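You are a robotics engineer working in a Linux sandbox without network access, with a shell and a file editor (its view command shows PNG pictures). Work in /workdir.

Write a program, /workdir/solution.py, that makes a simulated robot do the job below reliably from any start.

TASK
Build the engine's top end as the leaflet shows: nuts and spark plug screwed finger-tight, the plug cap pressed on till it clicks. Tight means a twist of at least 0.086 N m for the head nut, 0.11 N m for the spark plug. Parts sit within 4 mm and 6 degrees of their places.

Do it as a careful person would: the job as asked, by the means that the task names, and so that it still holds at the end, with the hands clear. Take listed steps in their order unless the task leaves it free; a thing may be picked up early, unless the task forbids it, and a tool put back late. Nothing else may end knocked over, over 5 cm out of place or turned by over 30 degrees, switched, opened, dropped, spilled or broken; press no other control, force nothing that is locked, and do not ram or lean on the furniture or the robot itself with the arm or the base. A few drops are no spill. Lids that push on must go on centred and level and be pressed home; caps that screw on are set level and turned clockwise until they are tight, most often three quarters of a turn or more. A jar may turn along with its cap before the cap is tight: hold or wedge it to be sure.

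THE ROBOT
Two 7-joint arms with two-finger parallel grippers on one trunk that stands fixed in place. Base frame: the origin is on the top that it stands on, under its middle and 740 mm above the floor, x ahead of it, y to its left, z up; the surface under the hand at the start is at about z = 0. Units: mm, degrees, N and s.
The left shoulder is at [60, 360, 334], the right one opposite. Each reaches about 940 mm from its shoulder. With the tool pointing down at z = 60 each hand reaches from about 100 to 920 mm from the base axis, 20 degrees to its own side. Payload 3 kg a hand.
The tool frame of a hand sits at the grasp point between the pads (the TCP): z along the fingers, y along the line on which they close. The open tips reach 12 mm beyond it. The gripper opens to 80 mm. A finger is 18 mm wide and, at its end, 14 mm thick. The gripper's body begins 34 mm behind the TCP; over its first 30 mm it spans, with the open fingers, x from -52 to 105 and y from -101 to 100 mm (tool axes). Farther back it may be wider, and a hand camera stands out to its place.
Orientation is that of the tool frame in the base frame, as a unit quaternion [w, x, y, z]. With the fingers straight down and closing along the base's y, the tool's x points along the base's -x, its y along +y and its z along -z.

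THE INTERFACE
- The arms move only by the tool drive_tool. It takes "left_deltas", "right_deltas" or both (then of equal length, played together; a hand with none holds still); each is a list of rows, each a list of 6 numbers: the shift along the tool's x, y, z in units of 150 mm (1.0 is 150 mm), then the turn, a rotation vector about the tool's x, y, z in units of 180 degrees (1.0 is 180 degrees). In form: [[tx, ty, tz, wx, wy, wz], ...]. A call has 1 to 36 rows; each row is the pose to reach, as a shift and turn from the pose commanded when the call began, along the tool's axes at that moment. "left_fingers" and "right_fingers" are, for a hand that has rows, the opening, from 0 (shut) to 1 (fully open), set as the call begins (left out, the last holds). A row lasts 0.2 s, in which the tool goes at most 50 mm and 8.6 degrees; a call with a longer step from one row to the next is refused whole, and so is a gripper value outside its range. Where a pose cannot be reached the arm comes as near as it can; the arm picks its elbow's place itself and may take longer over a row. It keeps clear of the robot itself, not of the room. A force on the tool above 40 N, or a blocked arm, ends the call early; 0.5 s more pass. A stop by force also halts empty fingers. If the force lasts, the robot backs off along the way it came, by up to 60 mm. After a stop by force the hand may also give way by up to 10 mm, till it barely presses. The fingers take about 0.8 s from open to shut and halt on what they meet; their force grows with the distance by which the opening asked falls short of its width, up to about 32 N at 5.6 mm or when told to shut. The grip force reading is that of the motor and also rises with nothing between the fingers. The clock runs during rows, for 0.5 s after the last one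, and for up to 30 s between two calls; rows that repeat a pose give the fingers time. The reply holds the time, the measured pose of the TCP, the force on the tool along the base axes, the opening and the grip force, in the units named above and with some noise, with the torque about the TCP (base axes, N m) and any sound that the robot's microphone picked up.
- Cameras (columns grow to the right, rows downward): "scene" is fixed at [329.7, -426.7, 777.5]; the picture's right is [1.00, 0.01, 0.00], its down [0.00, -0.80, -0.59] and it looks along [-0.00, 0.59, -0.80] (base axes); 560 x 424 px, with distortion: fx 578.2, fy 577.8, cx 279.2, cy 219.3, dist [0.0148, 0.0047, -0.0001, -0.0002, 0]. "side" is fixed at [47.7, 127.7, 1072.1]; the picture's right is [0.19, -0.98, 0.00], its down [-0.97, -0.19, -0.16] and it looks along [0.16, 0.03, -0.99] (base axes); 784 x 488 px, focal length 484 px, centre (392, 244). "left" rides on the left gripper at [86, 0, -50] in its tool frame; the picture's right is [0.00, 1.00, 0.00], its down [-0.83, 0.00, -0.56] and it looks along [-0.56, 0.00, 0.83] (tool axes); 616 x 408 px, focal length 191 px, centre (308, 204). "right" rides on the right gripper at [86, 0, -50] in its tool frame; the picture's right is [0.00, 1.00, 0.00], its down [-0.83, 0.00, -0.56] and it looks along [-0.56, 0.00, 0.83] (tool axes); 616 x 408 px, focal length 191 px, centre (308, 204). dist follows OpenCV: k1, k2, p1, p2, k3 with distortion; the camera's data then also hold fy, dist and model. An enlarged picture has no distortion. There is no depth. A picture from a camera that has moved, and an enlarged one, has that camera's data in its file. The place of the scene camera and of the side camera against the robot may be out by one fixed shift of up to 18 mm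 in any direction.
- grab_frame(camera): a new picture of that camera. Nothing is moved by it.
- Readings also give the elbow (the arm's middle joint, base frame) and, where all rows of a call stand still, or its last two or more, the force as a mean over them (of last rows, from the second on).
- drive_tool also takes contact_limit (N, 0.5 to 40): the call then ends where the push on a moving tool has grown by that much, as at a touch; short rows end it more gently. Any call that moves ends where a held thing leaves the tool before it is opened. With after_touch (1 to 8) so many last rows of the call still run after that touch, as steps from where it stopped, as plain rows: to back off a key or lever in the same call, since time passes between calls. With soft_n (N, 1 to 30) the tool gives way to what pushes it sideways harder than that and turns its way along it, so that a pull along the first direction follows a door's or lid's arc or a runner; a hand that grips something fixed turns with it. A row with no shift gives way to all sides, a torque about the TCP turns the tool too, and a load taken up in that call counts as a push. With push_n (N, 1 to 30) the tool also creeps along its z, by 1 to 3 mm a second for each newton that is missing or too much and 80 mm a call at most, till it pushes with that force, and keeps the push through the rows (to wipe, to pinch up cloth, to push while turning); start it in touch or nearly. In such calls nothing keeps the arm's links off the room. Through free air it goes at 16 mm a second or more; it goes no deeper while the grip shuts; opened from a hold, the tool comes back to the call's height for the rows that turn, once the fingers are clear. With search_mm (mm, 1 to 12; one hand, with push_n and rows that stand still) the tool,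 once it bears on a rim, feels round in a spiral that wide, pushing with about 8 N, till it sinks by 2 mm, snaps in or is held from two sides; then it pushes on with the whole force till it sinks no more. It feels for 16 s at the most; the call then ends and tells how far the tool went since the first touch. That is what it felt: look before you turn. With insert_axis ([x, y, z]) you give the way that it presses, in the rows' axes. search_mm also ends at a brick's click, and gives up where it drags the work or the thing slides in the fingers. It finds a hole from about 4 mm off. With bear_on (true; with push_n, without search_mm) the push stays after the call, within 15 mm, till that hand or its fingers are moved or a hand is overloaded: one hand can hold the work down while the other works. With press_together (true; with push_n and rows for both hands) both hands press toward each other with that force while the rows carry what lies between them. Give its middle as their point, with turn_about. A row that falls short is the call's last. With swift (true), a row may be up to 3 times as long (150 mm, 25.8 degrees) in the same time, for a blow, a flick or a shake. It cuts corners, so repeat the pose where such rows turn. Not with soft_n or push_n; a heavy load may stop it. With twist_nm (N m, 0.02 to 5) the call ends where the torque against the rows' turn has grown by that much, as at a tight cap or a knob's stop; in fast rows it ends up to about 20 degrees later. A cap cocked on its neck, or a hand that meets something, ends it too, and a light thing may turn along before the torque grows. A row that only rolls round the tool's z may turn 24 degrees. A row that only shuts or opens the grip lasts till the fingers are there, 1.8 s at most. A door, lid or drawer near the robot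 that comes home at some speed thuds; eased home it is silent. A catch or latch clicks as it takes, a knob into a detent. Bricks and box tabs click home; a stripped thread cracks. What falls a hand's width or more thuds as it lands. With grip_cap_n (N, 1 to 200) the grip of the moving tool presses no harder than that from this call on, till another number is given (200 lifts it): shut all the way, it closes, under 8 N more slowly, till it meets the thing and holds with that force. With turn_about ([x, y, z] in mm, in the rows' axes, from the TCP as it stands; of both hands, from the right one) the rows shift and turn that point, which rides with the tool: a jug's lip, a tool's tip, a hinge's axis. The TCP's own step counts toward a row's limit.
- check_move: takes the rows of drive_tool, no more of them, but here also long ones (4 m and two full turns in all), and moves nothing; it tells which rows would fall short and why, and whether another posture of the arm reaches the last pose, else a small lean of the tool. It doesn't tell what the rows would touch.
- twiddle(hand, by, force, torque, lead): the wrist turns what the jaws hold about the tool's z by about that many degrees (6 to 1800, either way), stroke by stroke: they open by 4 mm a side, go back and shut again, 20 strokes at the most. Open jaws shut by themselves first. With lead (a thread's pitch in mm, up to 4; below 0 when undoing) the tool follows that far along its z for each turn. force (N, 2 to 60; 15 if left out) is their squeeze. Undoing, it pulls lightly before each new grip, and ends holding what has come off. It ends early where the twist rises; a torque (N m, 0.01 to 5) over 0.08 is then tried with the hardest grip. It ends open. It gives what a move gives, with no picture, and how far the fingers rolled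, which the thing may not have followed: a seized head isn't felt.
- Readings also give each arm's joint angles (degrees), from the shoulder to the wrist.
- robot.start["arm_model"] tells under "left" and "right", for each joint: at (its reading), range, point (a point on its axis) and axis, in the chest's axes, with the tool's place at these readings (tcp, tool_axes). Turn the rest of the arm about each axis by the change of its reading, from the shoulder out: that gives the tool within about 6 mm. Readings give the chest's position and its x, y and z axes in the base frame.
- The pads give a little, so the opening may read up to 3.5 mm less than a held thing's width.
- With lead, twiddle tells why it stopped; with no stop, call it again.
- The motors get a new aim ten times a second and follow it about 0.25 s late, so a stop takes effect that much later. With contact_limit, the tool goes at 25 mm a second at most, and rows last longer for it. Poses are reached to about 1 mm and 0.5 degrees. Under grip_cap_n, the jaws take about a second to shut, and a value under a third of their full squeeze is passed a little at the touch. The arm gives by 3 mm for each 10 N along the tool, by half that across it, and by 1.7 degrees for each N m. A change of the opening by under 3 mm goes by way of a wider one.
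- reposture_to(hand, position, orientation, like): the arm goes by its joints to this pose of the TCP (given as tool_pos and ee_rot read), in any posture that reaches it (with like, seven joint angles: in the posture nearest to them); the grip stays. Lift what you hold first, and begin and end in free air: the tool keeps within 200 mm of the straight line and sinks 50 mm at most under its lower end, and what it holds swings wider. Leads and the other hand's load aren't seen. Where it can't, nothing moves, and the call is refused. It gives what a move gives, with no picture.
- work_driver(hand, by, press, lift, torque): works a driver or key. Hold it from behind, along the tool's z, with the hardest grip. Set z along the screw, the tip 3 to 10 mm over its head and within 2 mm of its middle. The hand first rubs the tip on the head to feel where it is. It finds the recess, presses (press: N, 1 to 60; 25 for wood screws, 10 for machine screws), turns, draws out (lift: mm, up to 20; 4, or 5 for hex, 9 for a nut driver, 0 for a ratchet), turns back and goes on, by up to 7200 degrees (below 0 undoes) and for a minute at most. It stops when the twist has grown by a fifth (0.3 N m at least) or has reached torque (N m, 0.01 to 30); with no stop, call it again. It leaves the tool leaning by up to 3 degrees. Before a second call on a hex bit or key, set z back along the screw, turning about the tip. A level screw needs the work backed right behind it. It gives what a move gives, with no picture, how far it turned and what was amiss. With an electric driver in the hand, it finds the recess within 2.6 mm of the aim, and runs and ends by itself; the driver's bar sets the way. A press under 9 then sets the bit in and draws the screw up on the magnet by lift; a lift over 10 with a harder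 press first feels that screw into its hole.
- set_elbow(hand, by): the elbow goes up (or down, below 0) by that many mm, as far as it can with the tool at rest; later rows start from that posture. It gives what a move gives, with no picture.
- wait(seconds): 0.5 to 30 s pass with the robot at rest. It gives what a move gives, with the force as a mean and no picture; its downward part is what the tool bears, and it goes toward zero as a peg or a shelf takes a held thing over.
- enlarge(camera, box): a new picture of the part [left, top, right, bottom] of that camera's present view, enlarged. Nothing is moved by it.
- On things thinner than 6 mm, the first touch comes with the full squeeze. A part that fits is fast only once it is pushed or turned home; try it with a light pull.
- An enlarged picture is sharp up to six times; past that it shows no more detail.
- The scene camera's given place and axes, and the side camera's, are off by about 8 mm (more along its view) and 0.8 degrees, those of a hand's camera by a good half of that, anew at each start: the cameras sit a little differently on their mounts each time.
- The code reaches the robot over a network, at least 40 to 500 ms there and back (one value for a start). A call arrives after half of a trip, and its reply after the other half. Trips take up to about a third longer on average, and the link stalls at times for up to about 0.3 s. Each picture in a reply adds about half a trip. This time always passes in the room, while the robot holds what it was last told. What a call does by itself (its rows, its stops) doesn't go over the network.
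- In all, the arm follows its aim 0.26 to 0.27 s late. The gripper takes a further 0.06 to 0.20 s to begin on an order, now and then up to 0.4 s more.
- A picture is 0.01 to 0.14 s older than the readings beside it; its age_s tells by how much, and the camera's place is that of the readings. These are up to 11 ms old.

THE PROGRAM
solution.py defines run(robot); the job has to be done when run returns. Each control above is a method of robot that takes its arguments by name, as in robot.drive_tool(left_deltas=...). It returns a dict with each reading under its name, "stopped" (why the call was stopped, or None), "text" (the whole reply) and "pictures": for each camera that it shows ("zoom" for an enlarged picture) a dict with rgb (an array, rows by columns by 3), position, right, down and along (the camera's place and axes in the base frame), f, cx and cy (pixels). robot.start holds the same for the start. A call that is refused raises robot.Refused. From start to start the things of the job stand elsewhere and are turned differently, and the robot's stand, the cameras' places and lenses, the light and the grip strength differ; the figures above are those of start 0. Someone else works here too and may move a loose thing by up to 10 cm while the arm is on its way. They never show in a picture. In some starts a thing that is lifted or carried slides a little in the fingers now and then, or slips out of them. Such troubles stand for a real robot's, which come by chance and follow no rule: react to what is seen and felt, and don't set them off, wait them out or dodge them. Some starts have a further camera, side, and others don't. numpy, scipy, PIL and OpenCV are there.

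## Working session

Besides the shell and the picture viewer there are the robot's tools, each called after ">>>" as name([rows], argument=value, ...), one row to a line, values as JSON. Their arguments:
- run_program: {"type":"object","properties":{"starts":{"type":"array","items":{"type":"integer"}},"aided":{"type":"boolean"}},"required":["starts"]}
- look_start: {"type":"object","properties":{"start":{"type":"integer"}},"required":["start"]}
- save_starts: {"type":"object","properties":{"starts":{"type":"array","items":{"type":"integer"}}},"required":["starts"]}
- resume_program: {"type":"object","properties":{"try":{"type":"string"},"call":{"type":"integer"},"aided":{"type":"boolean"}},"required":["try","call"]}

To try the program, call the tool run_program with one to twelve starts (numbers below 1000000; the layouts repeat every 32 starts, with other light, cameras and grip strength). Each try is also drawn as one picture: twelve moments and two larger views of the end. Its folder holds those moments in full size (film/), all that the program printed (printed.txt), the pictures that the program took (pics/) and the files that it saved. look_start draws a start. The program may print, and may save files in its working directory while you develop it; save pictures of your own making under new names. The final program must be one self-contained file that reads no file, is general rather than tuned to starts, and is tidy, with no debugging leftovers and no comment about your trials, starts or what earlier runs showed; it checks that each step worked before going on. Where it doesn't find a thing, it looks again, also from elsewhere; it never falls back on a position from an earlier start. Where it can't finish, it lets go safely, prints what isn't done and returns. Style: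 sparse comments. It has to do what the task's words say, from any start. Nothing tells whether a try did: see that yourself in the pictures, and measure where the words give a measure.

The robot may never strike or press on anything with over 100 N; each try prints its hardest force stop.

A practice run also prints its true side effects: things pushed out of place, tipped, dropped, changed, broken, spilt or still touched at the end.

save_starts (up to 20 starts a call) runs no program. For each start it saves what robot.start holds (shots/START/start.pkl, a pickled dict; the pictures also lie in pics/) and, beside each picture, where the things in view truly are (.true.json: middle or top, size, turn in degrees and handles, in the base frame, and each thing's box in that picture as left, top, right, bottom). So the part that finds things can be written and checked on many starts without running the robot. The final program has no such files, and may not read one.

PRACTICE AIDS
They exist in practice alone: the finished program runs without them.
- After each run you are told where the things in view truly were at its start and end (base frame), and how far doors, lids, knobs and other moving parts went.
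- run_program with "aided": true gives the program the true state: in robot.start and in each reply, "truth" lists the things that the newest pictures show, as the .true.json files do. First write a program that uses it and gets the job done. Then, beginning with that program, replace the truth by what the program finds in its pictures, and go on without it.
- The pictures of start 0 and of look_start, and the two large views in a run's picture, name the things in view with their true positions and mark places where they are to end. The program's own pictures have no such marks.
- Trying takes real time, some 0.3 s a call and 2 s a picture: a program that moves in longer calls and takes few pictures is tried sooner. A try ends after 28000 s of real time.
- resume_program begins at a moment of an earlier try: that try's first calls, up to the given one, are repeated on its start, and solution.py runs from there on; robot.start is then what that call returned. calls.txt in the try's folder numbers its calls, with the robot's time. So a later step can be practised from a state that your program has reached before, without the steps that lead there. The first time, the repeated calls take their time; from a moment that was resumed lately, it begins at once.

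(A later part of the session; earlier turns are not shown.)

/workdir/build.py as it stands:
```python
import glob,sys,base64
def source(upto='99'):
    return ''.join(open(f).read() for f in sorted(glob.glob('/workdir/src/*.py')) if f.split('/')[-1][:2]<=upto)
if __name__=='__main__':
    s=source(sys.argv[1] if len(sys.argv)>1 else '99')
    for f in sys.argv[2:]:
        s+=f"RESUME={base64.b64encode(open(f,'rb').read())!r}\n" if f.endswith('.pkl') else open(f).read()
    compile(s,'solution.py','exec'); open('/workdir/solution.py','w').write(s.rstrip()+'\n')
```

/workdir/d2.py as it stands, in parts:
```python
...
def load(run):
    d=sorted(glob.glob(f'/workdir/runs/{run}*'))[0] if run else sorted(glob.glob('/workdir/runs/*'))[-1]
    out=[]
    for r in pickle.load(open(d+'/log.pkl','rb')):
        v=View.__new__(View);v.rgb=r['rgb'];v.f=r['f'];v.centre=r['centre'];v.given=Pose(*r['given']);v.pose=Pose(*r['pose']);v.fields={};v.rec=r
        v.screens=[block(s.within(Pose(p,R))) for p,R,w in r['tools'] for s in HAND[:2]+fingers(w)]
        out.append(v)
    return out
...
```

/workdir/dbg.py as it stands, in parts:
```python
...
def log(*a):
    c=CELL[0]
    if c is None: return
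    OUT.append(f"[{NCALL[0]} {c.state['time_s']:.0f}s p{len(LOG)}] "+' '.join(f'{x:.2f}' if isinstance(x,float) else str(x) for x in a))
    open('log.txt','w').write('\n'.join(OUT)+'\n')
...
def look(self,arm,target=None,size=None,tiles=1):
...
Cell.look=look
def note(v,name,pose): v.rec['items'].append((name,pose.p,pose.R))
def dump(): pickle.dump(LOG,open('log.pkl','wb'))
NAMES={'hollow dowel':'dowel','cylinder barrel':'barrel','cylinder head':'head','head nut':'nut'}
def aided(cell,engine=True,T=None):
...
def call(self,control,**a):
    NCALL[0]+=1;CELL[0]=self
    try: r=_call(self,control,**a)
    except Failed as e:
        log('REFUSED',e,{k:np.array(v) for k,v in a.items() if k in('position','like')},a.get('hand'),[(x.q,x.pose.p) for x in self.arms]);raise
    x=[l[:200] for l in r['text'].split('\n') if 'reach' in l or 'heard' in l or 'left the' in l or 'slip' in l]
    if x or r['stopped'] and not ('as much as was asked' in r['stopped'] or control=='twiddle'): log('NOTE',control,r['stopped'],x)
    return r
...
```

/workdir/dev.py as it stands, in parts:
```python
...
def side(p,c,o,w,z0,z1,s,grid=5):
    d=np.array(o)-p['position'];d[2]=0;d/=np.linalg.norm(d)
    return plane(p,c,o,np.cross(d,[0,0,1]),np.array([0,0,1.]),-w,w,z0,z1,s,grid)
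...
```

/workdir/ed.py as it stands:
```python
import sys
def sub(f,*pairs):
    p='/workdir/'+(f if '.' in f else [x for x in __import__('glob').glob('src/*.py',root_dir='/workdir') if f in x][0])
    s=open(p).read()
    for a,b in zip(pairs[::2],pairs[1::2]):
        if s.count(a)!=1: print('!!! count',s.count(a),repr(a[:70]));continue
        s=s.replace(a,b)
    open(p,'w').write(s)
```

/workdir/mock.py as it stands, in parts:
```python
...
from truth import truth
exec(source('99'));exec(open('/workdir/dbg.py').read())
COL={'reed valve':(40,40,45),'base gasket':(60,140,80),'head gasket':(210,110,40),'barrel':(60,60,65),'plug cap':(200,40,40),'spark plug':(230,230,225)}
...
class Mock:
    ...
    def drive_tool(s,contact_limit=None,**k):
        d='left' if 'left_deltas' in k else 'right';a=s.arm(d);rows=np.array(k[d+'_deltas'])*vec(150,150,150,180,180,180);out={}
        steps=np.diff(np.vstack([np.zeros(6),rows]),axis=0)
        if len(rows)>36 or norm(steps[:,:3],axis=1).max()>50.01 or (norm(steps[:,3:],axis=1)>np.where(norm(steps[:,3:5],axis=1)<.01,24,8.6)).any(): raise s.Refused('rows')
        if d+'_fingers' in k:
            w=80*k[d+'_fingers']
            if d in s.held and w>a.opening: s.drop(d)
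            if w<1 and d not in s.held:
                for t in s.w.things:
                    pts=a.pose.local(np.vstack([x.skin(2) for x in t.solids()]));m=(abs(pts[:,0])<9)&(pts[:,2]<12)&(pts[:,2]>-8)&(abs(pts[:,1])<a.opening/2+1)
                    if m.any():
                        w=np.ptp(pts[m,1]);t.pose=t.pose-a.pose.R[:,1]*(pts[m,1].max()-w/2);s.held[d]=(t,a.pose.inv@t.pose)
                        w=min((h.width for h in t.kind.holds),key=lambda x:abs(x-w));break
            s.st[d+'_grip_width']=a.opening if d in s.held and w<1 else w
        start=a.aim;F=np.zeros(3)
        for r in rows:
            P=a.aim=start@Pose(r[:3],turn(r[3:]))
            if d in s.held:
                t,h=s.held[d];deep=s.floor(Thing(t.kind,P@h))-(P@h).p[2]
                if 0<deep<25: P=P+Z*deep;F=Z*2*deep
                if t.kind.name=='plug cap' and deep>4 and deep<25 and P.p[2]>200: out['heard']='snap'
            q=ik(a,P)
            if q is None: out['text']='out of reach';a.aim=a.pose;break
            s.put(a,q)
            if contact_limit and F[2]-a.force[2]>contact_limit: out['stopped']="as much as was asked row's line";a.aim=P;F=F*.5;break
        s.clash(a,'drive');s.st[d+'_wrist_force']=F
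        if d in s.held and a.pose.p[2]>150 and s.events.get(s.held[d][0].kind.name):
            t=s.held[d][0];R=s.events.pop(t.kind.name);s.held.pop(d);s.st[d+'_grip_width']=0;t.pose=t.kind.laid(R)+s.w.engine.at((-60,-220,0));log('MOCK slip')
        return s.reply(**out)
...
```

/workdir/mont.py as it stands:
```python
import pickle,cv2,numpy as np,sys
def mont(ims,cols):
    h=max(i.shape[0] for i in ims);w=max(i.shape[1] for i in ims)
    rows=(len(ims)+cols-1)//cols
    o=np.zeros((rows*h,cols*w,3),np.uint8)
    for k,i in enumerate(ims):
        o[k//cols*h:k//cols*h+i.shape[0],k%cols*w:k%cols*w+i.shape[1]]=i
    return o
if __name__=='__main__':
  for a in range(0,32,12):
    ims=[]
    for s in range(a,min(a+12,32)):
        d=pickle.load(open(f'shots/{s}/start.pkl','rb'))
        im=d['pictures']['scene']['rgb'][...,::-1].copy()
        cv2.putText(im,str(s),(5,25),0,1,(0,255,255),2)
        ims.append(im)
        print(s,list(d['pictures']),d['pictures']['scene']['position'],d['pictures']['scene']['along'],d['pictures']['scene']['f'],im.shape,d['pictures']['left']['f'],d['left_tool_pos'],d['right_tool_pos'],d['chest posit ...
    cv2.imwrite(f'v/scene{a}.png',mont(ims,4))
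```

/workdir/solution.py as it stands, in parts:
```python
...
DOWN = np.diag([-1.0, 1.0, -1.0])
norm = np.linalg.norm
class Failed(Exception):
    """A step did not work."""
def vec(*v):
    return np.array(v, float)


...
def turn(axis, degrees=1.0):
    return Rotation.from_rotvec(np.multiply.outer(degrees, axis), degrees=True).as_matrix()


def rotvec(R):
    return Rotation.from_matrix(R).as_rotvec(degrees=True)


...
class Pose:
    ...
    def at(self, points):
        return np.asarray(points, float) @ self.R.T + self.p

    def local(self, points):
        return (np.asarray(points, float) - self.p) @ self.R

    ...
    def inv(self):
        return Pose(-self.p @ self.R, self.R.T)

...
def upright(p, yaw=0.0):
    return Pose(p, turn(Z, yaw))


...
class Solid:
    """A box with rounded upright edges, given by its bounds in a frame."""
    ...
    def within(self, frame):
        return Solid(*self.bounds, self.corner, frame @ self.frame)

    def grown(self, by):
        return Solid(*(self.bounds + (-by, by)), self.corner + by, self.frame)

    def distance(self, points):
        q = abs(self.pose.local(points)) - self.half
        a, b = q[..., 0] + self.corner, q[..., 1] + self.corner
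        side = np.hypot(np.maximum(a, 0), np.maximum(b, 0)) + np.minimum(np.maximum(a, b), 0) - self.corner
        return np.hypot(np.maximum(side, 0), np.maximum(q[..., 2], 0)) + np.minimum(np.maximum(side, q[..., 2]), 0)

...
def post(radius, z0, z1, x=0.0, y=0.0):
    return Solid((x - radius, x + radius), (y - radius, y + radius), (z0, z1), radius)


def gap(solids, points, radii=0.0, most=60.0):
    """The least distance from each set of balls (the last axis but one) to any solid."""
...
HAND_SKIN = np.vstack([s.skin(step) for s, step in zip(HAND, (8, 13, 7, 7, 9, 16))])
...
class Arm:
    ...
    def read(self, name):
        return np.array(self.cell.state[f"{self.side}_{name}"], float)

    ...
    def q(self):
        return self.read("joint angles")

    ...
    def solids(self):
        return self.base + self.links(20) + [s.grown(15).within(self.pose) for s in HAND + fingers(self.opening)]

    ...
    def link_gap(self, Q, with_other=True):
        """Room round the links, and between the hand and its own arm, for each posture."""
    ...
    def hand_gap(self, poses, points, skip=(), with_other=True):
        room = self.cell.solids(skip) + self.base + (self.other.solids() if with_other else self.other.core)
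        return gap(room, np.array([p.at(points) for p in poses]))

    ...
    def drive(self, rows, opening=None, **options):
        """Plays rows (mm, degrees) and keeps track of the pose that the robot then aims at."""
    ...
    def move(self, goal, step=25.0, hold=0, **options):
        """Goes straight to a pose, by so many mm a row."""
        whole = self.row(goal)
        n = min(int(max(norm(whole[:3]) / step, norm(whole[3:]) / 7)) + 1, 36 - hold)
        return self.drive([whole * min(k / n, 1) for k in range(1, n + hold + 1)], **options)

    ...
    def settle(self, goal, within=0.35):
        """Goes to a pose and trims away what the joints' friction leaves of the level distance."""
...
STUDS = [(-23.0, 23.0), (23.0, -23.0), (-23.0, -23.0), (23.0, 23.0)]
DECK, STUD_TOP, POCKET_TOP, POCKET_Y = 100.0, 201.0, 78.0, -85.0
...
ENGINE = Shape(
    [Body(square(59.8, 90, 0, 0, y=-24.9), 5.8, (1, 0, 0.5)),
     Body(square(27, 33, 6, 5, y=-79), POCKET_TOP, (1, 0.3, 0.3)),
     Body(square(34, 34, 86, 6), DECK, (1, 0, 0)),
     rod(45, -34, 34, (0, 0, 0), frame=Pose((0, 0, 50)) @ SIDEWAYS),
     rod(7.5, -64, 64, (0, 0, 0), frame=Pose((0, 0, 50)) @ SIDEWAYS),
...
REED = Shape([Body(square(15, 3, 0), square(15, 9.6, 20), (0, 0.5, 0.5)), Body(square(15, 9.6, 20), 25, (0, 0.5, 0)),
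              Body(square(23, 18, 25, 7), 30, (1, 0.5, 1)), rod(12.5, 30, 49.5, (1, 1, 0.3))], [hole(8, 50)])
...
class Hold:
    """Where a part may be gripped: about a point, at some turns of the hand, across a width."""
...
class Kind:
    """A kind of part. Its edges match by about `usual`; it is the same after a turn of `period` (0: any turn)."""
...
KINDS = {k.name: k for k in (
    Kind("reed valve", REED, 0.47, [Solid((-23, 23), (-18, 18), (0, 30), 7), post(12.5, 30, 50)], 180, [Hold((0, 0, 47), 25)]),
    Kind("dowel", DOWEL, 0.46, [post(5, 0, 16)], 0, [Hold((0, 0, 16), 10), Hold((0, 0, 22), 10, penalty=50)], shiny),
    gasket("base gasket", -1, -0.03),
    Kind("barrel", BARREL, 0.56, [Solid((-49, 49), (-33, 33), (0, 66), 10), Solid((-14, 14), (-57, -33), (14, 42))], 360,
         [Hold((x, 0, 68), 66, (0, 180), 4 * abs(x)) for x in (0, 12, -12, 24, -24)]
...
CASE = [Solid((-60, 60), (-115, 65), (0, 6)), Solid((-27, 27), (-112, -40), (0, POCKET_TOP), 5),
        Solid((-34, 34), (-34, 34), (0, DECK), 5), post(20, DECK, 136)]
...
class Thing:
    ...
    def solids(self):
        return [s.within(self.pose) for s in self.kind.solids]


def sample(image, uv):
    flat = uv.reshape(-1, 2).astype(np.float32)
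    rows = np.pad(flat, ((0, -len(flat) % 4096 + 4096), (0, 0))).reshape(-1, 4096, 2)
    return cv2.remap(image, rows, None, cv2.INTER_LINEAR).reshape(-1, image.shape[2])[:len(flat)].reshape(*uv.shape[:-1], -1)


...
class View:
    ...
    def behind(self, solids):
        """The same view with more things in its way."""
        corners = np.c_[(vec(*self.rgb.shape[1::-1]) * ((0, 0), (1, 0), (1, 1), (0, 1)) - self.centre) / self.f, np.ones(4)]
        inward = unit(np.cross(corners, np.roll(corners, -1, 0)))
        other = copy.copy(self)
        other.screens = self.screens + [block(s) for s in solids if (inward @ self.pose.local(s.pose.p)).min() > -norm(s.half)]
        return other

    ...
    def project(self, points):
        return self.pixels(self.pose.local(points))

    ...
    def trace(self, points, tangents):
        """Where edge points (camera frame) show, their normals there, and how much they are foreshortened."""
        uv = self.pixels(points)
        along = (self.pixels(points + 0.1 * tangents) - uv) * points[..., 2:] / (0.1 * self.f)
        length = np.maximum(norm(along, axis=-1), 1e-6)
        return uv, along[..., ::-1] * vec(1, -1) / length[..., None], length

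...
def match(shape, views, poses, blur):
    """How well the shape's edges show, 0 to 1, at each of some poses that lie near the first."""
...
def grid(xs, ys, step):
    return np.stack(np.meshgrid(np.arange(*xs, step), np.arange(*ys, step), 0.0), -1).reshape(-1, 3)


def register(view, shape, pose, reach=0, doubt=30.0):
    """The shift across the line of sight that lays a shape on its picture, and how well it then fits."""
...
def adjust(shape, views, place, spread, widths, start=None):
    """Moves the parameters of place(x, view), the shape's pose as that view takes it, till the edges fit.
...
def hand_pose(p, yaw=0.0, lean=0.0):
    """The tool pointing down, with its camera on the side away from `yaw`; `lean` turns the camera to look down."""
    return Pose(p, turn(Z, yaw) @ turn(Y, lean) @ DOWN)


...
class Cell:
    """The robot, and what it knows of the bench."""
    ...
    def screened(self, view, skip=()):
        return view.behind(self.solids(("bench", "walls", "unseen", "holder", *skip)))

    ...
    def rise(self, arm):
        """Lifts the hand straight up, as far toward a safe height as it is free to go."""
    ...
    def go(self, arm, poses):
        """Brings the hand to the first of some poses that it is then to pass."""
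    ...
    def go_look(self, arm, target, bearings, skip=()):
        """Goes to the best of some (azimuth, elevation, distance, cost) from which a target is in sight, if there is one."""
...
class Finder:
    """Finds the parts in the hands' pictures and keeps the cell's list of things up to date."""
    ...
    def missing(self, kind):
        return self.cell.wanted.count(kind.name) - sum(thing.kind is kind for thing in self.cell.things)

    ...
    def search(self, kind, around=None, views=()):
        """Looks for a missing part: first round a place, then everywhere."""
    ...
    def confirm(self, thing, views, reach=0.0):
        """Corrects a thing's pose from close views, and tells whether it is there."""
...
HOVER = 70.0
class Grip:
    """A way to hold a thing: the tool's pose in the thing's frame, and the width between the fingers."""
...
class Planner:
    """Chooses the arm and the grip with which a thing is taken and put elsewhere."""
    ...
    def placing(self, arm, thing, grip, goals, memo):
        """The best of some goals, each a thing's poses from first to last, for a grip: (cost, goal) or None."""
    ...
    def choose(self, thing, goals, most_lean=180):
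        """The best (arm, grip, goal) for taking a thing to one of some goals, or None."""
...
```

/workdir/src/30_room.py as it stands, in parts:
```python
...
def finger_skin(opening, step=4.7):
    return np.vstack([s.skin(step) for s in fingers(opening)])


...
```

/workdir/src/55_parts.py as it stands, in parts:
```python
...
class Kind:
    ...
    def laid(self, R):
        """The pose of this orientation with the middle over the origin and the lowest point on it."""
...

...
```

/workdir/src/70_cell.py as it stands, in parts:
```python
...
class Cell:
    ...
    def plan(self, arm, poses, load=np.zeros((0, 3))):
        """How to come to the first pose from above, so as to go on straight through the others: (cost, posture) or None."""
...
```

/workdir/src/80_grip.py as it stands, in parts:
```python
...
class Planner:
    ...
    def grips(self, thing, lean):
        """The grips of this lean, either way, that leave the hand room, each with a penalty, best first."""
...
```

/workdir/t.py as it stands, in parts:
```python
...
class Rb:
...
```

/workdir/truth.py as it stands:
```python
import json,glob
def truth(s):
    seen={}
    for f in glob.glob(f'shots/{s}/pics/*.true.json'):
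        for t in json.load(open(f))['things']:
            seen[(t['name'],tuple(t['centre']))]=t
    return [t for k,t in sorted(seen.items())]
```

```bash
cd /workdir && cp -r src src_023 && cat > src/90_job.py <<'E'
class Seat:
    """Where a part goes on the engine, with the heights of its foot as it enters, as the hand stops, and at rest."""

    def __init__(self, name, place, yaws, entry, stop, rest, push=2.5, pitch=0.0, torque=0.0):
        self.kind, self.place, self.yaws = KINDS[name], place, yaws
        self.entry, self.stop, self.rest = entry, stop, rest
        self.push, self.pitch, self.torque = push, pitch, torque
        self.clicks = name == "plug cap"
        self.slides = stop > rest and not pitch and not self.clicks

    def pose(self, height, yaw=None):
        return upright((*self.place, height), self.yaws[0] if yaw is None else yaw)


ANY, SQUARE = range(0, 360, 30), range(0, 360, 90)
LEAFLET_STEPS = [
    Seat("reed valve", (0, POCKET_Y), (90, 270), POCKET_TOP, 54, 54),
    *[Seat("dowel", stud, ANY, STUD_TOP, 160, 93) for stud in STUDS[::2]],
    Seat("base gasket", (0, 0), SQUARE, STUD_TOP, 166, DECK, 2),
    Seat("barrel", (0, 0), (-90,), STUD_TOP, 101.5, 101.5, 6),
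    Seat("head gasket", (0, 0), SQUARE, STUD_TOP, 172, 167.5, 2),
    Seat("head", (0, 0), (90, 270), STUD_TOP, 169, 169, 4),
    *[Seat("nut", stud, ANY, STUD_TOP, 199, 193, pitch=1.0, torque=0.11) for stud in STUDS],
    Seat("spark plug", (0, 0), ANY, 193, 186.6, 180.6, pitch=1.25, torque=0.14),
    Seat("plug cap", (0, 0), ANY, 253, 216.6, 215.6, 4)]
PECKS = sorted(0.7 * grid((-4, 5), (-1, 2), 1), key=lambda p: norm(p * (1, 2.2, 0)))
SIDE_STIFFNESS = 6.6


class Job:
    def __init__(self, robot):
        self.cell = Cell(robot)
        self.finder, self.planner = Finder(self.cell), Planner(self.cell)
        self.built = []

    def own(self, arm, pose):
        """A pose on the engine as this arm measured it."""
        return arm.engine @ self.cell.engine.inv @ pose

    def goals(self, seat):
        return [(0, [self.cell.engine @ seat.pose(z, yaw) for z in (seat.entry + 8, seat.stop)]) for yaw in seat.yaws]

    def clearings(self, thing):
        """Goals that stand a thing on the emptiest places of the bench."""
        spots = self.cell.engine.at(grid((-200, 160), (-330, 330), 20))
        room = self.cell.solids(("bench", thing)) + [s for arm in self.cell.arms for s in arm.base]
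        tall = [s for s in room if s.distance(s.pose.p * vec(1, 1, 0) + 90 * Z) < 25 or s.pose.p[2] > 90]
        clear = gap(room, spots[:, None] + 10 * Z, most=150) - thing.kind.size / 2
        cost = 3 * np.maximum(45 - clear, 0) + 150 - gap(tall, spots[:, None] + 70 * Z, most=150) + 0.05 * norm(spots - thing.middle, axis=1)
        cost[clear < 15] = np.inf
        goals = []
        while len(goals) < 48 and np.isfinite(cost.min()):
            spot, penalty = spots[cost.argmin()], cost.min()
            goals += [(penalty, [upright(spot + Z * h, yaw) for h in (40, 0)]) for yaw in ANY]
            cost[norm(spots - spot, axis=1) < 110] = np.inf
        return goals

    def hover(self, arm, tool, opening):
        """Brings the open hand over a grip; False, and the grip is not chosen again, if it does not get there."""
        arm.grip(opening)
        try:
            self.cell.go(arm, [tool + Z * HOVER, tool])
            return True
        except Failed as trouble:
            log(trouble)
            self.planner.barred.append((arm, tool))
            return False

    def descend(self, arm, tool):
        arm.move(tool + Z * 40)
        arm.move(tool, 5, contact_limit=6)
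        if norm(arm.pose.p - tool.p) < 3:
            arm.settle(tool, 0.5)
            return True
        log("blocked", arm.pose.p - tool.p, arm.force)
        self.planner.barred.append((arm, tool))
        arm.move(tool + Z * HOVER)
        return False

    def seize(self, arm, thing, grip):
        arm.grip(0)
        held = arm.pose.inv @ thing.pose
        log("gripped", arm.opening, arm.force, held.p)
        if abs(arm.opening - grip.width) > 4.5:
            arm.grip(grip.opening)
            arm.shift(Z * HOVER)
            raise Failed(f"the {thing.kind.name} was not gripped")
        arm.thing, arm.held, arm.width = thing, held + Y * (grip.pose.inv.p - held.p)[1], arm.opening

    def take(self, arm, thing, grip):
        """Picks a thing up. False if it turns out to lie otherwise than was planned for."""
        cell, kind, planned = self.cell, thing.kind, thing.pose
        tool = planned @ grip.pose
        log("take", kind.name, arm.side, grip.lean, grip.pose.p, grip.opening, cell.engine.local(planned.p), planned.tilt)
        if not self.hover(arm, tool, grip.opening):
            return False
        views = []
        for close in (False, True):
            if close and not self.descend(arm, thing.pose @ grip.pose):
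                return False
            views.append(cell.look(arm, thing.middle, 1.1 * kind.size + 20))
            there = self.finder.confirm(thing, views[::-1], 0 if close else 8)
            moved = norm(thing.pose.at(kind.skin) - planned.at(kind.skin), axis=1).max()
            if not there or moved > 4 + kind.size / 50:
                log("moved", there, moved)
                arm.move(tool + Z * HOVER)
                if not there:
                    cell.things.remove(thing)
                    self.finder.search(kind, thing.middle, [cell.look(arm)])
                return False
        arm.settle(thing.pose @ grip.pose, 0.4)
        log("before", (arm.pose.inv @ thing.pose).p)
        cell.things.remove(thing)
        self.seize(arm, thing, grip)
        arm.shift(Z * 45, 10)
        return True

    def measure(self, arm):
        """Finds how the held thing sits in the fingers, and gives the view of it."""
        kind, tool, held = arm.thing.kind, arm.pose, arm.held
        whole = self.cell.look(arm, (tool @ held).p + Z * (kind.top / 2 - 8), kind.size + 40)
        view = self.cell.screened(whole)

        def place(x, _=None):
            return tool @ nudged(held, x, np.zeros(3))

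        spin = 3 if kind.period else 0.05
        x = adjust(kind.shape, [view], place, (1, 2, 1, 2, 3, spin), (1.5, 0.8, 0.4, 0.25, 0.2))
        fit = match(kind.shape, [view], [place(x)], 0.3)[0] / kind.usual
        log("in hand", x, fit, arm.opening)
        arm.held = tool.inv @ place(x)
        note(view, kind.name, place(x))
        return whole

    def lower(self, arm, line, floor, push, free):
        """Lowers the held thing along the upright through a pose, giving way to the sides.

        It ends at the height `floor`, or where it bears with `push` more than the force `free`; gives the height reached.
        """
        careful = 5
        for _ in range(150):
            now, force = arm.pose @ arm.held, arm.force - free
            if force[2] > push or now.p[2] < floor + 0.3:
                break
            if norm(force[:2]) > 1.5:
                line, careful = Pose(now.p + force / SIDE_STIFFNESS, line.R), max(careful, 2)
            down = 1.1 if careful > 0 else float(np.clip(now.p[2] - floor, 1.1, 2 - 3 * careful))
            miss = np.r_[(line.p - now.p)[:2], 0, rotvec(line.R @ now.R.T)]
            step = 0.8 * miss / max(1, norm(miss[:2])) - np.r_[0, 0, min(down, 10), 0, 0, 0]
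            stopped = arm.move(nudged(arm.aim, step, now.p), 1.5, **{"contact_limit": push + 1} if down > 1.2 else {})["stopped"]
            careful = 3 if stopped or arm.force[2] - free[2] > 1.2 else careful - 1
            trace(arm, line, free, down, stopped)
        return (arm.pose @ arm.held).p[2]

    def insert(self, arm, seat, line, stop):
        """Feeds the held thing into its seat till its foot is at the height `stop`, feeling round where it catches."""
        bottom = arm.engine.p[2] + stop
        slack = min(2.5, (seat.entry - stop) / 2)
        across = turn(Z, arm.pose.yaw)
        free = arm.rest_force()
        caught, pecks, offset = np.inf, [], np.zeros(3)
        for attempt in range(40):
            foot = self.lower(arm, line + offset, bottom - (0 if seat.slides else 3), seat.push, free)
            log("lowered", attempt, foot - bottom, across.T @ offset, across.T @ ((arm.pose @ arm.held).p - line.p) * vec(1, 1, 0), arm.force - free)
            if foot < bottom + slack:
                return
            if foot < caught - 2.5:
                line, caught, pecks = Pose((arm.pose @ arm.held).p, line.R) if caught < np.inf else line, foot, PECKS[1:]
            if not pecks:
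                break
            last, offset, pecks = (arm.pose @ arm.held).p - line.p, across @ pecks[0], pecks[1:]
            arm.shift(5 * Z + (offset - last) * vec(1, 1, 0) * (caught > arm.engine.p[2] + seat.entry - 3))
            if attempt % 9 == 8:
                self.measure(arm)
        raise Failed(f"the {seat.kind.name} does not go in")

    def let_go(self, arm):
        thing, arm.thing = arm.thing, None
        thing.pose = arm.pose @ arm.held
        arm.grip(arm.opening + (8 if thing.kind.size < 80 else 14))
        return thing

    def set_down(self, arm, goal):
        self.cell.go(arm, [pose @ arm.held.inv for pose in goal])
        self.measure(arm)
        arm.move((goal[-1] + Z * 6) @ arm.held.inv, 10)
        foot = self.lower(arm, goal[-1], goal[-1].p[2] - 4, 2.5, arm.rest_force())
        log("set down", foot, arm.force)
        self.cell.things.append(self.let_go(arm))
        arm.shift(Z * HOVER)

    def fetch(self, seat):
        """Gets a part for a seat into a hand, by way of a better place if need be: (arm, goal)."""
        for _ in range(8):
            things = [thing for thing in self.cell.things if thing.kind is seat.kind]
            if not things:
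                self.finder.search(seat.kind)
                things = [thing for thing in self.cell.things if thing.kind is seat.kind]
            ways = [(t, True, 0 if seat.pitch else 45) for t in things] + [(t, True, 100) for t in things] + [(t, False, 100) for t in things]
            for thing, direct, lean in ways:
                choice = self.planner.choose(thing, self.goals(seat) if direct else self.clearings(thing), lean)
                if choice:
                    break
            else:
                raise Failed(f"no hand gets at the {seat.kind.name}" if things else f"the {seat.kind.name} was not found")
            arm, grip, goal = choice
            if self.take(arm, thing, grip):
                if direct:
                    return arm, goal
                self.set_down(arm, goal)
        raise Failed(f"the {seat.kind.name} could not be picked up")

    def host(self, arm, seat):
        """The shape that shows best where a seat is, its pose as this arm takes it, and its name."""
        name = {"spark plug": "head", "plug cap": "spark plug", "nut": "head"}.get(seat.kind.name)
        for thing in self.built:
            if thing.kind.name == name:
                return thing.kind.shape, self.own(arm, thing.pose), name
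        return ENGINE, arm.engine, "engine"

    def bring(self, seat):
        """Fetches a part and feeds it into its seat; gives the arm that holds it."""
        cell = self.cell
        arm, goal = self.fetch(seat)
        goal = [self.own(arm, pose) for pose in goal]
        cell.go(arm, [pose @ arm.held.inv for pose in goal])
        view = self.measure(arm)
        shape, pose, name = self.host(arm, seat)
        view = cell.screened(view, (name,)).behind([s.within(arm.pose @ arm.held) for s in seat.kind.solids])
        shift, fit = register(view, shape, pose, doubt=0.5)
        log("host", shift, fit, pose.p - arm.engine.p)
        note(view, {"engine": "ENGINE"}.get(name, name), pose + shift)
        sight = goal[0].p - view.pose.p
        line = goal[0] + shift - sight * shift[2] / sight[2]
        if name != "engine" and not any(seat.place):
            line += (pose.p - arm.engine.p) * vec(1, 1, 0)
        arm.move((line - 3 * Z) @ arm.held.inv)
        self.insert(arm, seat, line, seat.stop)
        return arm

    def regrip(self, seat, thing):
        """Takes hold of a part that is on its seat but not home, and feeds it farther; gives the arm."""
        height = self.cell.engine.local(thing.pose.p)[2]
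        stop = min(seat.stop, height - 3) if seat.slides else seat.stop
        way = [thing.pose + 3 * Z, thing.pose + min(0, stop - height) * Z]
        choice = self.planner.choose(thing, [(0, way)], 0 if seat.pitch else 80)
        if not choice:
            raise Failed(f"no hand gets at the {seat.kind.name} on its seat")
        arm, grip, _ = choice
        log("regrip", seat.kind.name, arm.side, grip.lean, grip.pose.p, height)
        thing = Thing(thing.kind, self.own(arm, thing.pose))
        if not (self.hover(arm, thing.pose @ grip.pose, grip.opening) and self.descend(arm, thing.pose @ grip.pose)):
            raise Failed(f"the hand did not get to the {seat.kind.name} on its seat")
        self.seize(arm, thing, grip)
        if height > seat.stop + 1 or seat.slides:
            arm.shift(4 * Z)
            self.insert(arm, seat, thing.pose, stop)
        return arm

    def screw(self, arm, seat):
        """Turns the held part down till it is tight; False if the hand does not point along it."""
        if (arm.pose @ Pose(R=DOWN)).tilt > 4:
            return False
        foot, arm.thing = arm.held.p, None
        for _ in range(3):
            reply = self.cell.call("twiddle", hand=arm.side, by=1500, lead=seat.pitch, torque=seat.torque, force=15)
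            arm.aim = arm.pose
            height = arm.engine.local(arm.pose.at(foot))[2]
            log("twiddle", reply["fingers rolled"], reply["stopped"], height, arm.engine.local(arm.pose.p), arm.force)
            if "twist" in (reply["stopped"] or ""):
                return True
            if height < seat.rest - 3:
                break
        raise Failed(f"the {seat.kind.name} does not come tight")

    def press(self, arm):
        for _ in range(14):
            reply = arm.shift(-1.5 * Z, hold=1)
            log("press", arm.force, arm.engine.local((arm.pose @ arm.held).p), reply.get("heard"))
            if reply.get("heard"):
                return True
            if arm.force[2] > 28:
                break
        raise Failed("the plug cap does not click")

    def withdraw(self, arm, seat):
        if arm.thing:
            self.let_go(arm)
        arm.shift(Z * (max(STUD_TOP, seat.rest + seat.kind.top) + 32 - arm.pose.p[2]))

    def inspect(self, seat, yaws):
        """The part as it sits on its seat, or None if it is not there."""
        cell, kind = self.cell, seat.kind
        target = cell.engine @ seat.pose(seat.rest + kind.top)
        outward = target.p - cell.engine.p
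        for arm in sorted(cell.ready, key=lambda a: norm(a.pose.p - target.p)):
            bearings = [(arm.pose.yaw + a, e, r, abs(a) / 2 + 3 * abs(e - 45) + r / 5)
                        for a in range(-180, 180, 20) for e in (45, 55, 65) for r in (200, 260)]
            if cell.go_look(arm, target.p, bearings, ("engine",) * int(kind.size > 60)):
                break
        else:
            raise Failed(f"the seat of the {kind.name} cannot be seen")
        whole = cell.look(arm, target.p + 10 * Z, kind.size + 80)
        shape, pose, name = self.host(arm, seat)
        shift = register(cell.screened(whole, (name,)), shape, pose, doubt=0.5)[0]
        view = cell.screened(whole, ("engine",)).behind([s.grown(-0.3).within(arm.engine) for s in CASE[1:4]])
        frame = arm.engine + shift
        heights = np.arange(seat.rest - 1, min(seat.entry + 2, seat.rest + 40))
        if kind.name == "dowel":
            poses = [frame @ seat.pose(h) for h in heights]
            scores = rim_scores(view, poses)
        else:
            play = grid((-1, 1.1), (-1, 1.1), 0.5)
            sets = [[frame @ seat.pose(h, yaw + spin) + d for d in [0 * Z, *play] for spin in (0, -1.5, 1.5)] for h in heights for yaw in yaws]
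            table = np.array([match(kind.shape, [view], poses, 0.5) for poses in sets]) / kind.usual
            poses, scores = [poses[k] for poses, k in zip(sets, table.argmax(1))], table.max(1)
        pose = poses[scores.argmax()]
        looks = kind.looks(lambda spots: sample(view.rgb, view.project(pose.at(spots))) + 3.0, kind.shape.points)
        log("inspect", kind.name, shift, frame.local(pose.p) - seat.pose(seat.rest).p, scores.max(), looks, scores.reshape(len(heights), -1).max(1)[:12])
        note(view, kind.name, pose)
        if scores.max() < 0.4 or "gasket" in kind.name and not looks:
            return None
        if kind.period:
            pose = nudged(pose, adjust(kind.shape, [view], lambda x, _: nudged(pose, x), (1, 1, 0.05, 0.02, 0.02, 3), (0.5, 0.25)))
        return Thing(kind, cell.engine @ frame.inv @ pose)

    def recover(self, seat):
        """Frees the hands after a mishap; gives the place where a part was lost, if one was."""
        lost = None
        for arm in self.cell.arms:
            if arm.thing and arm.opening < 0.5 * arm.width:
                arm.thing, lost = None, arm.pose.p
                arm.grip(arm.width + 6)
            elif arm.thing:
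                foot = arm.engine.local((arm.pose @ arm.held).p)
                if norm(foot[:2] - seat.place) < 6 and seat.rest - 5 < foot[2] < seat.entry - 3:
                    self.withdraw(arm, seat)
                    continue
                self.cell.rise(arm)
                choice = self.planner.placing(arm, arm.thing, Grip(arm.held.inv, arm.width, 0, 80), self.clearings(arm.thing), {})
                self.set_down(arm, choice[1] if choice else [arm.thing.pose + Z * h for h in (40, 0)])
        return lost

    def mount(self, seat):
        """Does one step of the leaflet, going on from wherever a mishap leaves the part."""
        cell, kind = self.cell, seat.kind
        thing, lost, fast = None, None, False
        for _ in range(6):
            try:
                arm = self.regrip(seat, thing) if thing else self.bring(seat)
                fast = self.screw(arm, seat) if seat.pitch else self.press(arm) if seat.clicks else True
                self.withdraw(arm, seat)
                lost = arm.pose.p
            except Failed as trouble:
                print(trouble)
                log("TROUBLE", trouble)
                lost, fast = self.recover(seat), not (seat.pitch or seat.clicks)
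            if self.finder.missing(kind) <= 0:
                continue
            thing = self.inspect(seat, (0, 15, 30, 45) if seat.pitch else seat.yaws[:1])
            if thing is None:
                self.finder.search(kind, lost)
            elif fast and cell.engine.local(thing.pose.p)[2] < seat.rest + 3:
                self.built.append(thing)
                cell.wanted.remove(kind.name)
                cell.fixed[kind.name] = cell.fixed.get(kind.name, []) + thing.solids()
                return
        raise Failed(f"the {kind.name} could not be fitted")

    def build(self):
        for seat in LEAFLET_STEPS[len(self.built):]:
            self.mount(seat)
E
python3 - <<'E'
from ed import sub
sub('60_','def nudged(','''def rim_scores(view, poses):
    """How plainly the top rim of a dowel breaks the even stripes of its stud, at each of some poses along the stud."""
    azimuth = np.degrees(np.arctan2(*(view.pose.p - poses[0].p)[1::-1]))
    arc = turn(Z, azimuth + np.linspace(-60, 60, 15)) @ (4.6 * X) + 16 * Z
    points = np.array([pose.p + arc + Z * np.arange(-1, 1.1, 0.5)[:, None, None] for pose in poses])
    light = np.sqrt(sample(view.rgb, view.project(points)).mean(-1) + 4)
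    steps = abs(light[:, 2:] - light[:, :-2]).mean((1, 2))
    return steps / (np.median(steps) + 0.1) / 5


def nudged(''')
sub('40_','''                    poses = self.chain.tool(np.linspace(self.q, q, 13)[1:])
                    reply = self.drive([self.row(pose) for pose in poses])
''','''                    reply = self.glide(self.chain.tool(np.linspace(self.q, q, 80)))
''','''    def row(self, pose):''','''    def glide(self, poses):
        """Drives the tool along a close row of poses."""
        length = np.cumsum([max(norm(a.p - b.p) / 30, norm(rotvec(a.R.T @ b.R)) / 5) for a, b in zip([self.aim] + poses, poses)])
        stops = [poses[k] for k in np.flatnonzero(np.diff(length // 1, append=np.inf))]
        for k in range(0, len(stops), 20):
            reply = self.drive([self.row(pose) for pose in stops[k:k + 20]])
            if reply["stopped"] or norm(self.pose.p - stops[k:k + 20][-1].p) > 20:
                raise Failed(f"the {self.side} arm does not get to {poses[-1].p.round()}")
        return reply

    def row(self, pose):''','''    def grip(self,''','''    def rest_force(self):
        self.drive(np.zeros((4, 6)))
        return self.read("mean force")

    def grip(self,''')
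sub('30_','post(96, 0, 158, x, y)','post(100, 0, 158, x, y)')
sub('70_','''        now = arm.pose
        for height''','''        now = arm.pose
        links, hand = min(8, arm.link_gap(arm.q[None])[0] - 2), min(4, arm.hand_gap([now], shell)[0] - 1)
        for height''','''arm.link_gap(path[1:]).min() > 8 and arm.hand_gap(poses, shell).min() > 4:''','''arm.link_gap(path[1:]).min() > links and arm.hand_gap(poses, shell).min() > hand:''')
sub('80_','''        room = [s for s in self.cell.solids((thing, "bench")) if s.distance(thing.middle) < 300]
''','''        room = self.cell.solids((thing, "bench")) + [s for arm in self.cell.arms for s in arm.base]
        room = [s for s in room if s.distance(thing.middle) < 300]
''','''tool = thing.pose @ hand_pose(hold.point, yaw, signed)''','''tool = thing.pose @ hand_pose(hold.point, yaw, signed) @ Pose((0, 0, -hold.back))''','slant > 62','slant > 82',' and gap(arm.base, tool.at(HAND_SKIN)) > 2','')
sub('55_','''yaws=range(0, 360, 10), penalty=0.0):
        self.point, self.width, self.yaws, self.penalty = point, width, yaws, penalty''','''yaws=range(0, 360, 10), penalty=0.0, back=0.0):
        self.point, self.width, self.yaws, self.penalty, self.back = point, width, yaws, penalty, back''',
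'Hold((0, 0, 22), 10, penalty=50)','Hold((0, 0, 15), 10, penalty=70, back=6.5)',
'''Kind("reed valve", REED, 0.47, [Solid((-23, 23), (-18, 18), (0, 30), 7), post(12.5, 30, 50)], 180, [Hold((0, 0, 47), 25)]),''','''Kind("reed valve", REED, 0.47, [Solid((-23, 23), (-18, 18), (0, 30), 7), post(12.5, 30, 50)], 180, [Hold((0, 0, 47), 25)]),''')
E
grep -n "mean" runs/017_start26/printed.txt | head -3; grep -n "mean force" runs/*/solution.py | head -2; python3 - <<'E'
s=open('/workdir/dbg.py').read()
s=s.replace("def note(","""def trace(arm,line,free,down,stopped):
    n=arm.pose@arm.held
    with open('trace.txt','a') as f: print(NCALL[0],TAG[0],f'{down:.1f}',int(bool(stopped)),f'{arm.engine.local(n.p)[2]:.2f}',(n.p-line.p)[:2],rotvec(line.R@n.R.T),arm.force-free,arm.read('ft_torque'),file=f)
def note(""")
open('/workdir/dbg.py','w').write(s)
s=open('/workdir/mock.py').read()
s=s.replace("s.st[d+'_wrist_force']=F","s.st[d+'_wrist_force']=s.st[d+'_mean force']=F").replace("if t.kind.name=='plug cap' and deep>4","if t.kind.name=='plug cap' and deep>4")
s=s.replace("COL={","""def rim_scores(view,poses):
    t=[t for t in CELL[0].robot.w.things if norm((t.pose.p-poses[0].p)[:2])<4]
    return np.array([1.*bool(t and abs(t[0].pose.p[2]-p.p[2])<.6) for p in poses])
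for k in KINDS.values():
    if k.looks is shiny: k.looks=lambda *a:True
COL={""")
open('/workdir/mock.py','w').write(s)
E
timeout 500 python3 mock.py 0; grep -v "confirm\|before\|checkpoint\|truth" m/0/log.txt | cut -c1-200 | head -70
```

```text
runs/009_start26/solution.py:926:        r=arm.shift(Z*50,hold=3);st(cell,arm,r,' lifted');say(cell,arm.read('mean force'))
runs/010_start12/solution.py:951:        r=arm.shift(Z*50,hold=3);st(cell,arm,r,' lifted');say(cell,arm.read('mean force'))
no hand gets at the base gasket
no hand gets at the base gasket
no hand gets at the base gasket
no hand gets at the base gasket
no hand gets at the base gasket
no hand gets at the base gasket
Traceback (most recent call last):
  File "/workdir/mock.py", line 127, in play
    job.build()
    ~~~~~~~~~^^
  File "<string>", line 1709, in build
  File "<string>", line 73, in mount
  File "<string>", line 1705, in mount
Failed: the base gasket could not be fitted

0 built 3 calls 127 54s clashes 0 takes 3
[0 0s p0] ===== reed valve real 0 cpu 1
[0 0s p0] take reed valve right 0 [ 0.  0. 47.] 39 [-153. -117.    0.] 0.00
[10 10s p2] gripped 25.00 [0. 0. 0.] [-0.  0. 47.]
[16 16s p3] in hand [-0.23  0.05  0.1   0.21 -0.19  0.25] 1.56 25.00
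[16 16s p3] host [0.2  0.04 0.08] 0.53 [0. 0. 0.]
[28 28s p3] lowered 0 -0.63 [0. 0. 0.] [-0.  0. -0.] [0.   0.   3.94]
[32 32s p4] inspect reed valve [-0.38 -0.07  0.14] [-0.5  0.  -1. ] 1.54 True [1.54 1.5  1.44 1.18 0.74 0.6  0.56 0.49 0.42 0.28 0.14 0.06]
[32 32s p4] ===== dowel real 10 cpu 7
[32 32s p4] take dowel right 0 [ 0.  0. 16.] 24 [-228.   28.    0.] 0.00
[45 45s p6] gripped 10.00 [0. 0. 0.] [ 0. -0. 16.]
[52 52s p7] in hand [ 0.04  0.04 -0.05 -0.28  1.01 -0.  ] 1.83 10.00
[52 52s p7] host [-0.06  0.02 -0.  ] 0.58 [0. 0. 0.]
[65 65s p7] lowered 0 -0.00 [0. 0. 0.] [ 0. -0. -0.] [0. 0. 0.]
[75 75s p8] inspect dowel [-0.15 -0.12  0.11] [0. 0. 0.] 1.00 True [0. 1. 0. 0. 0. 0. 0. 0. 0. 0. 0. 0.]
[75 75s p8] ===== dowel real 18 cpu 12
[75 75s p8] take dowel left 0 [ 0.  0. 16.] 24 [-192. -188.    0.] 0.00
[97 97s p10] gripped 10.00 [0. 0. 0.] [-0.  0. 16.]
[107 107s p11] in hand [-0.02 -0.06  0.01  0.32  0.89 -0.  ] 1.86 10.00
[107 107s p11] host [-0.08 -0.07 -0.01] 0.58 [0. 0. 0.]
[120 120s p11] lowered 0 -0.00 [0. 0. 0.] [ 0. -0. -0.] [0. 0. 0.]
[127 127s p12] inspect dowel [-0.09 -0.08  0.01] [0. 0. 0.] 1.00 True [0. 1. 0. 0. 0. 0. 0. 0. 0. 0. 0. 0.]
[127 127s p12] ===== base gasket real 32 cpu 19
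[127 127s p12] TROUBLE no hand gets at the base gasket
[127 127s p12] TROUBLE no hand gets at the base gasket
[127 127s p12] TROUBLE no hand gets at the base gasket
[127 127s p12] TROUBLE no hand gets at the base gasket
[127 127s p12] TROUBLE no hand gets at the base gasket
[127 127s p12] TROUBLE no hand gets at the base gasket
[127 127s p12] FAILED the base gasket could not be fitted
```

```bash
cd /workdir && cat > t5.py <<'E'
from t import *
cell=Cell(Rb(0));aided(cell);P=Planner(cell)
job=Job.__new__(Job);job.cell=cell
t=[t for t in cell.things if t.kind.name=='base gasket'][0];print(t.pose.p,t.pose.yaw)
cell.things=[x for x in cell.things if x.kind.name not in('dowel','reed valve')]
for lean in (0,10,20,30):
  for pen,g in P.grips(t,lean)[:8]:
    tool=t.pose@g.pose
    print(lean,round(pen),g.lean,tool.p,round(tool.yaw),tool.R[:,0],[(a.side[0],bool(cell.plan(a,[tool+Z*70,tool])),bool(P.placing(a,t,g,job.goals(LEAFLET_STEPS[3]),{}))) for a in cell.arms])
E
python3 t5.py
```

```text
[245. 400.  18.] -89.99999999999999
```

```bash
cd /workdir && cat >> t5.py <<'E'
for hold in t.kind.holds:
  for yaw in hold.yaws:
    for lean in (0,10,-10):
      tool=t.pose@hand_pose(hold.point,yaw,lean)
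      G={n:round(float(gap(s,tool.at(np.vstack([HAND_SKIN,finger_skin(77)]))[None])[0]),1) for n,s in [*cell.fixed.items(),('base',cell.arms[0].base)]+[(x.kind.name,x.solids()) for x in cell.things if x is not t]}
      if lean==0 or abs(np.array(hold.point[:2])).max()>20: print(tool.p,tool.R[:,0].round(1),lean,{k:v for k,v in G.items() if v<5})
E
python3 t5.py; grep -h "take base\|take head g" runs/023*/log.txt | cut -c1-120 | awk '{print $6,$7,$8,$9,$10,$11,$12}' | sort | uniq -c
```

```text
[245. 400.  18.] -89.99999999999999
[245. 400.  27.] [-0.  1.  0.] 0 {'base': -16.6, 'barrel': -1.0}
[245. 400.  27.] [ 0. -1.  0.] 0 {'base': -16.6}
[245. 400.  29.] [-0.  1.  0.] 0 {'base': -16.6, 'barrel': 1.0}
[245. 400.  29.] [ 0. -1.  0.] 0 {'base': -16.6}
[245. 398.  29.] [-0.  1.  0.] 0 {'base': -16.8, 'barrel': 1.0}
[245. 398.  29.] [ 0. -1.  0.] 0 {'base': -16.8}
[245. 402.  29.] [-0.  1.  0.] 0 {'base': -16.4, 'barrel': 1.0}
[245. 402.  29.] [ 0. -1.  0.] 0 {'base': -16.4}
[245. 372.  27.] [-0.  1.  0.] 0 {'base': -17.0, 'barrel': -1.0}
[245. 372.  27.] [-0.   1.   0.2] 10 {'base': -17.0}
[245. 372.  27.] [-0.   1.  -0.2] -10 {'base': -17.0, 'barrel': -18.7}
[245. 372.  27.] [ 0. -1.  0.] 0 {'base': -17.0}
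[245. 372.  27.] [ 0.  -1.   0.2] 10 {'base': -17.0}
[245. 372.  27.] [ 0.  -1.  -0.2] -10 {'base': -17.0}
[245. 428.  27.] [-0.  1.  0.] 0 {'base': -9.5, 'barrel': -1.0}
[245. 428.  27.] [-0.   1.   0.2] 10 {'base': -14.8}
[245. 428.  27.] [-0.   1.  -0.2] -10 {'base': -4.2, 'barrel': -17.9}
[245. 428.  27.] [ 0. -1.  0.] 0 {'base': -9.5, 'barrel': 1.0}
[245. 428.  27.] [ 0.  -1.   0.2] 10 {'base': -4.2, 'barrel': -8.8}
[245. 428.  27.] [ 0.  -1.  -0.2] -10 {'base': -14.8}
[245. 400.  27.] [-1.  0.  0.] 0 {'rack': -1.0, 'base': -18.4, 'barrel': -5.0}
[245. 400.  27.] [1. 0. 0.] 0 {'rack': -1.0, 'barrel': -5.0}
[245. 400.  29.] [-1.  0.  0.] 0 {'rack': -1.0, 'base': -18.4, 'barrel': -3.0}
[245. 400.  29.] [1. 0. 0.] 0 {'rack': -1.0, 'barrel': -3.0}
[247. 400.  29.] [-1.  0.  0.] 0 {'rack': -1.0, 'base': -16.4, 'barrel': -3.0}
[247. 400.  29.] [1. 0. 0.] 0 {'rack': -1.0, 'barrel': -3.0}
[243. 400.  29.] [-1.  0.  0.] 0 {'rack': -1.0, 'base': -20.3, 'barrel': -3.0}
[243. 400.  29.] [1. 0. 0.] 0 {'rack': -1.0, 'barrel': -3.0}
[273. 400.  27.] [-1.  0.  0.] 0 {'rack': 3.0, 'barrel': -5.0}
[273. 400.  27.] [-1.   0.   0.2] 10 {'rack': 1.1, 'barrel': -6.8}
[273. 400.  27.] [-1.   0.  -0.2] -10 {'rack': 4.4, 'base': -2.9, 'barrel': -9.3}
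[273. 400.  27.] [1. 0. 0.] 0 {'rack': 3.0, 'barrel': -5.0}
[273. 400.  27.] [1.  0.  0.2] 10 {'rack': 4.4, 'barrel': -9.3}
[273. 400.  27.] [ 1.   0.  -0.2] -10 {'rack': 1.1, 'barrel': -6.8}
[217. 400.  27.] [-1.  0.  0.] 0 {'rack': 3.0, 'base': -44.5, 'barrel': -6.1}
[217. 400.  27.] [-1.   0.   0.2] 10 {'rack': 4.4, 'base': -37.0, 'barrel': -9.3}
[217. 400.  27.] [-1.   0.  -0.2] -10 {'rack': 1.1, 'base': -54.9, 'barrel': -6.8}
[217. 400.  27.] [1. 0. 0.] 0 {'rack': 3.0, 'barrel': -6.1}
[217. 400.  27.] [1.  0.  0.2] 10 {'rack': 1.1, 'base': -6.5, 'barrel': -6.8}
[217. 400.  27.] [ 1.   0.  -0.2] -10 {'rack': 4.4, 'barrel': -9.3}
      2 gasket left -10 [ 0. -28. 9.]
      3 gasket left 0 [ 0. 28. 9.]
      1 gasket left 0 [-0. 28. 9.] 77
      2 gasket left 10 [ 0. 28. 9.]
      3 gasket right -10 [ 2. 0. 11.]
      1 gasket right -10 [0. 0. 9.] 77
      3 gasket right -10 [28. 0. 9.] 77
      2 gasket right -20 [-28. -0. 9.] 77
      2 gasket right -20 [-28. 0. 9.] 77
      4 gasket right 0 [ 2. 0. 11.]
      2 gasket right 0 [28. 0. 9.] 77
      3 gasket right 10 [ 2. 0. 11.]
      1 gasket right 10 [0. 0. 9.] 77
      3 gasket right 10 [28. 0. 9.] 77
      2 gasket right 20 [-28. -0. 9.] 77
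      2 gasket right 20 [-28. 0. 9.] 77
```

```bash
cd /workdir && cat > t.py <<'E'
import os
os.environ['OMP_NUM_THREADS']='1'
from d2 import *
exec(open('dbg.py').read())
from truth import truth
class Rb:
    def __init__(s,n):
        s.start=pickle.load(open(f'shots/{n}/start.pkl','rb'));s.start['truth']=truth(n)
def setup(n):
    job=Job(Rb(n));cell=job.cell;aided(cell)
    for t in truth(n):
        if t['tilt']:
            k=KINDS[NAMES.get(t['name'],t['name'])];P=k.laid(turn(Z,t['yaw'])@turn(Y,t['tilt']))
            cell.things.append(Thing(k,P+np.r_[t['centre'][:2],t['foot_top_z'][0]]))
    return job,cell
def tag(c): return f"{c[0].side[0]}{c[1].lean or ''}"+(f"/{norm(c[1].pose.p[:2]):.0f}" if norm(c[1].pose.p[:2])>1 else '')
if __name__=='__main__':
  for n in map(int,sys.argv[1:]):
    job,cell=setup(n);P=job.planner;out=[];t00=time.time()
    for seat in LEAFLET_STEPS:
        things=[t for t in cell.things if t.kind is seat.kind];name=seat.kind.name
        ways=[(t,1,0 if seat.pitch else 45) for t in things]+[(t,1,100) for t in things]+[(t,0,100) for t in things]
        for t,direct,lean in ways:
            c=P.choose(t,job.goals(seat) if direct else job.clearings(t),lean)
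            if c: break
        out.append((f"{name[:6]}:{tag(c)}"+'' if direct else f"{name[:6]}:VIA {tag(c)}") if c else f"**{name}@{cell.engine.local(t.pose.p).round()}**")
        cell.things.remove(t)
        cell.fixed[name]=cell.fixed.get(name,[])+Thing(t.kind,cell.engine@seat.pose(seat.rest)).solids()
    print(n,*out,f'{time.time()-t00:.0f}s',flush=True)
E
(timeout 560 python3 t.py 2 3 7 12 26 6 17 > m0.txt &  timeout 560 python3 t.py 18 21 23 24 25 30 11 > m1.txt; wait); cat m0.txt m1.txt
```

```text
2 reed v:l-10 dowel:r dowel:r base g:l-10/28 barrel:r head g:r/28 head:l nut:r nut:l nut:r nut:l spark :r plug c:r 38s
3 reed v:r dowel:r-10 dowel:r-10 base g:l-10/28 barrel:r10/24 head g:r/28 head:r nut:r nut:r nut:l nut:r spark :r plug c:r 48s
7 reed v:r dowel:r30/3 dowel:l20 base g:l-10/28 barrel:r head g:r/28 head:r nut:r nut:r nut:l nut:r spark :r plug c:l 54s
12 reed v:r dowel:r dowel:r base g:l-10/28 barrel:r head g:r/28 head:l/32 nut:l nut:r nut:r **nut@[  49. -129.    0.]** spark :r plug c:r10 47s
26 reed v:r dowel:r dowel:l base g:l-10/28 barrel:r head g:r/28 head:l nut:r nut:l nut:l nut:r spark :r plug c:r 34s
6 reed v:r dowel:r dowel:r base g:l-10/28 barrel:r head g:r/28 **head@[-118.   23.    0.]** nut:l nut:l nut:r nut:r-10 spark :r plug c:l 33s
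17 reed v:l dowel:r dowel:r base g:l-10/28 barrel:r head g:r/28 head:l nut:l nut:l nut:r-10 nut:r-10 spark :r plug c:r 32s
18 reed v:r dowel:l10 dowel:l base g:l-10/28 barrel:r/12 head g:r/28 head:l nut:r nut:r-20 nut:r10 **nut@[93. -7.  0.]** spark :l plug c:r 49s
21 reed v:r dowel:r dowel:r base g:l-10/28 barrel:r head g:r/28 head:l nut:r nut:r nut:l nut:l-20 spark :l plug c:r 43s
23 reed v:r dowel:r dowel:r base g:l10/28 barrel:r head g:r/28 head:l-10/16 nut:l nut:l nut:r nut:r spark :r plug c:l 39s
24 reed v:r dowel:r dowel:r-10 base g:l-10/28 barrel:r30/12 head g:r/28 head:l nut:r nut:r nut:r nut:r-10 spark :l plug c:r 42s
25 reed v:r dowel:l dowel:l30/3 base g:l-10/28 barrel:r head g:r/28 head:r nut:r nut:l nut:r nut:r spark :l plug c:r 39s
30 reed v:r dowel:r dowel:r10 base g:l-10/28 barrel:r head g:r/28 head:l10/32 nut:r nut:l nut:r **nut@[  -2. -146.    0.]** spark :r plug c:r 32s
11 reed v:r dowel:r **dowel@[-120.  -83.    0.]** base g:l10 barrel:l30/12 head g:l10/2 head:l20 nut:r nut:r nut:r nut:l spark :l-10 plug c:r 60s
```

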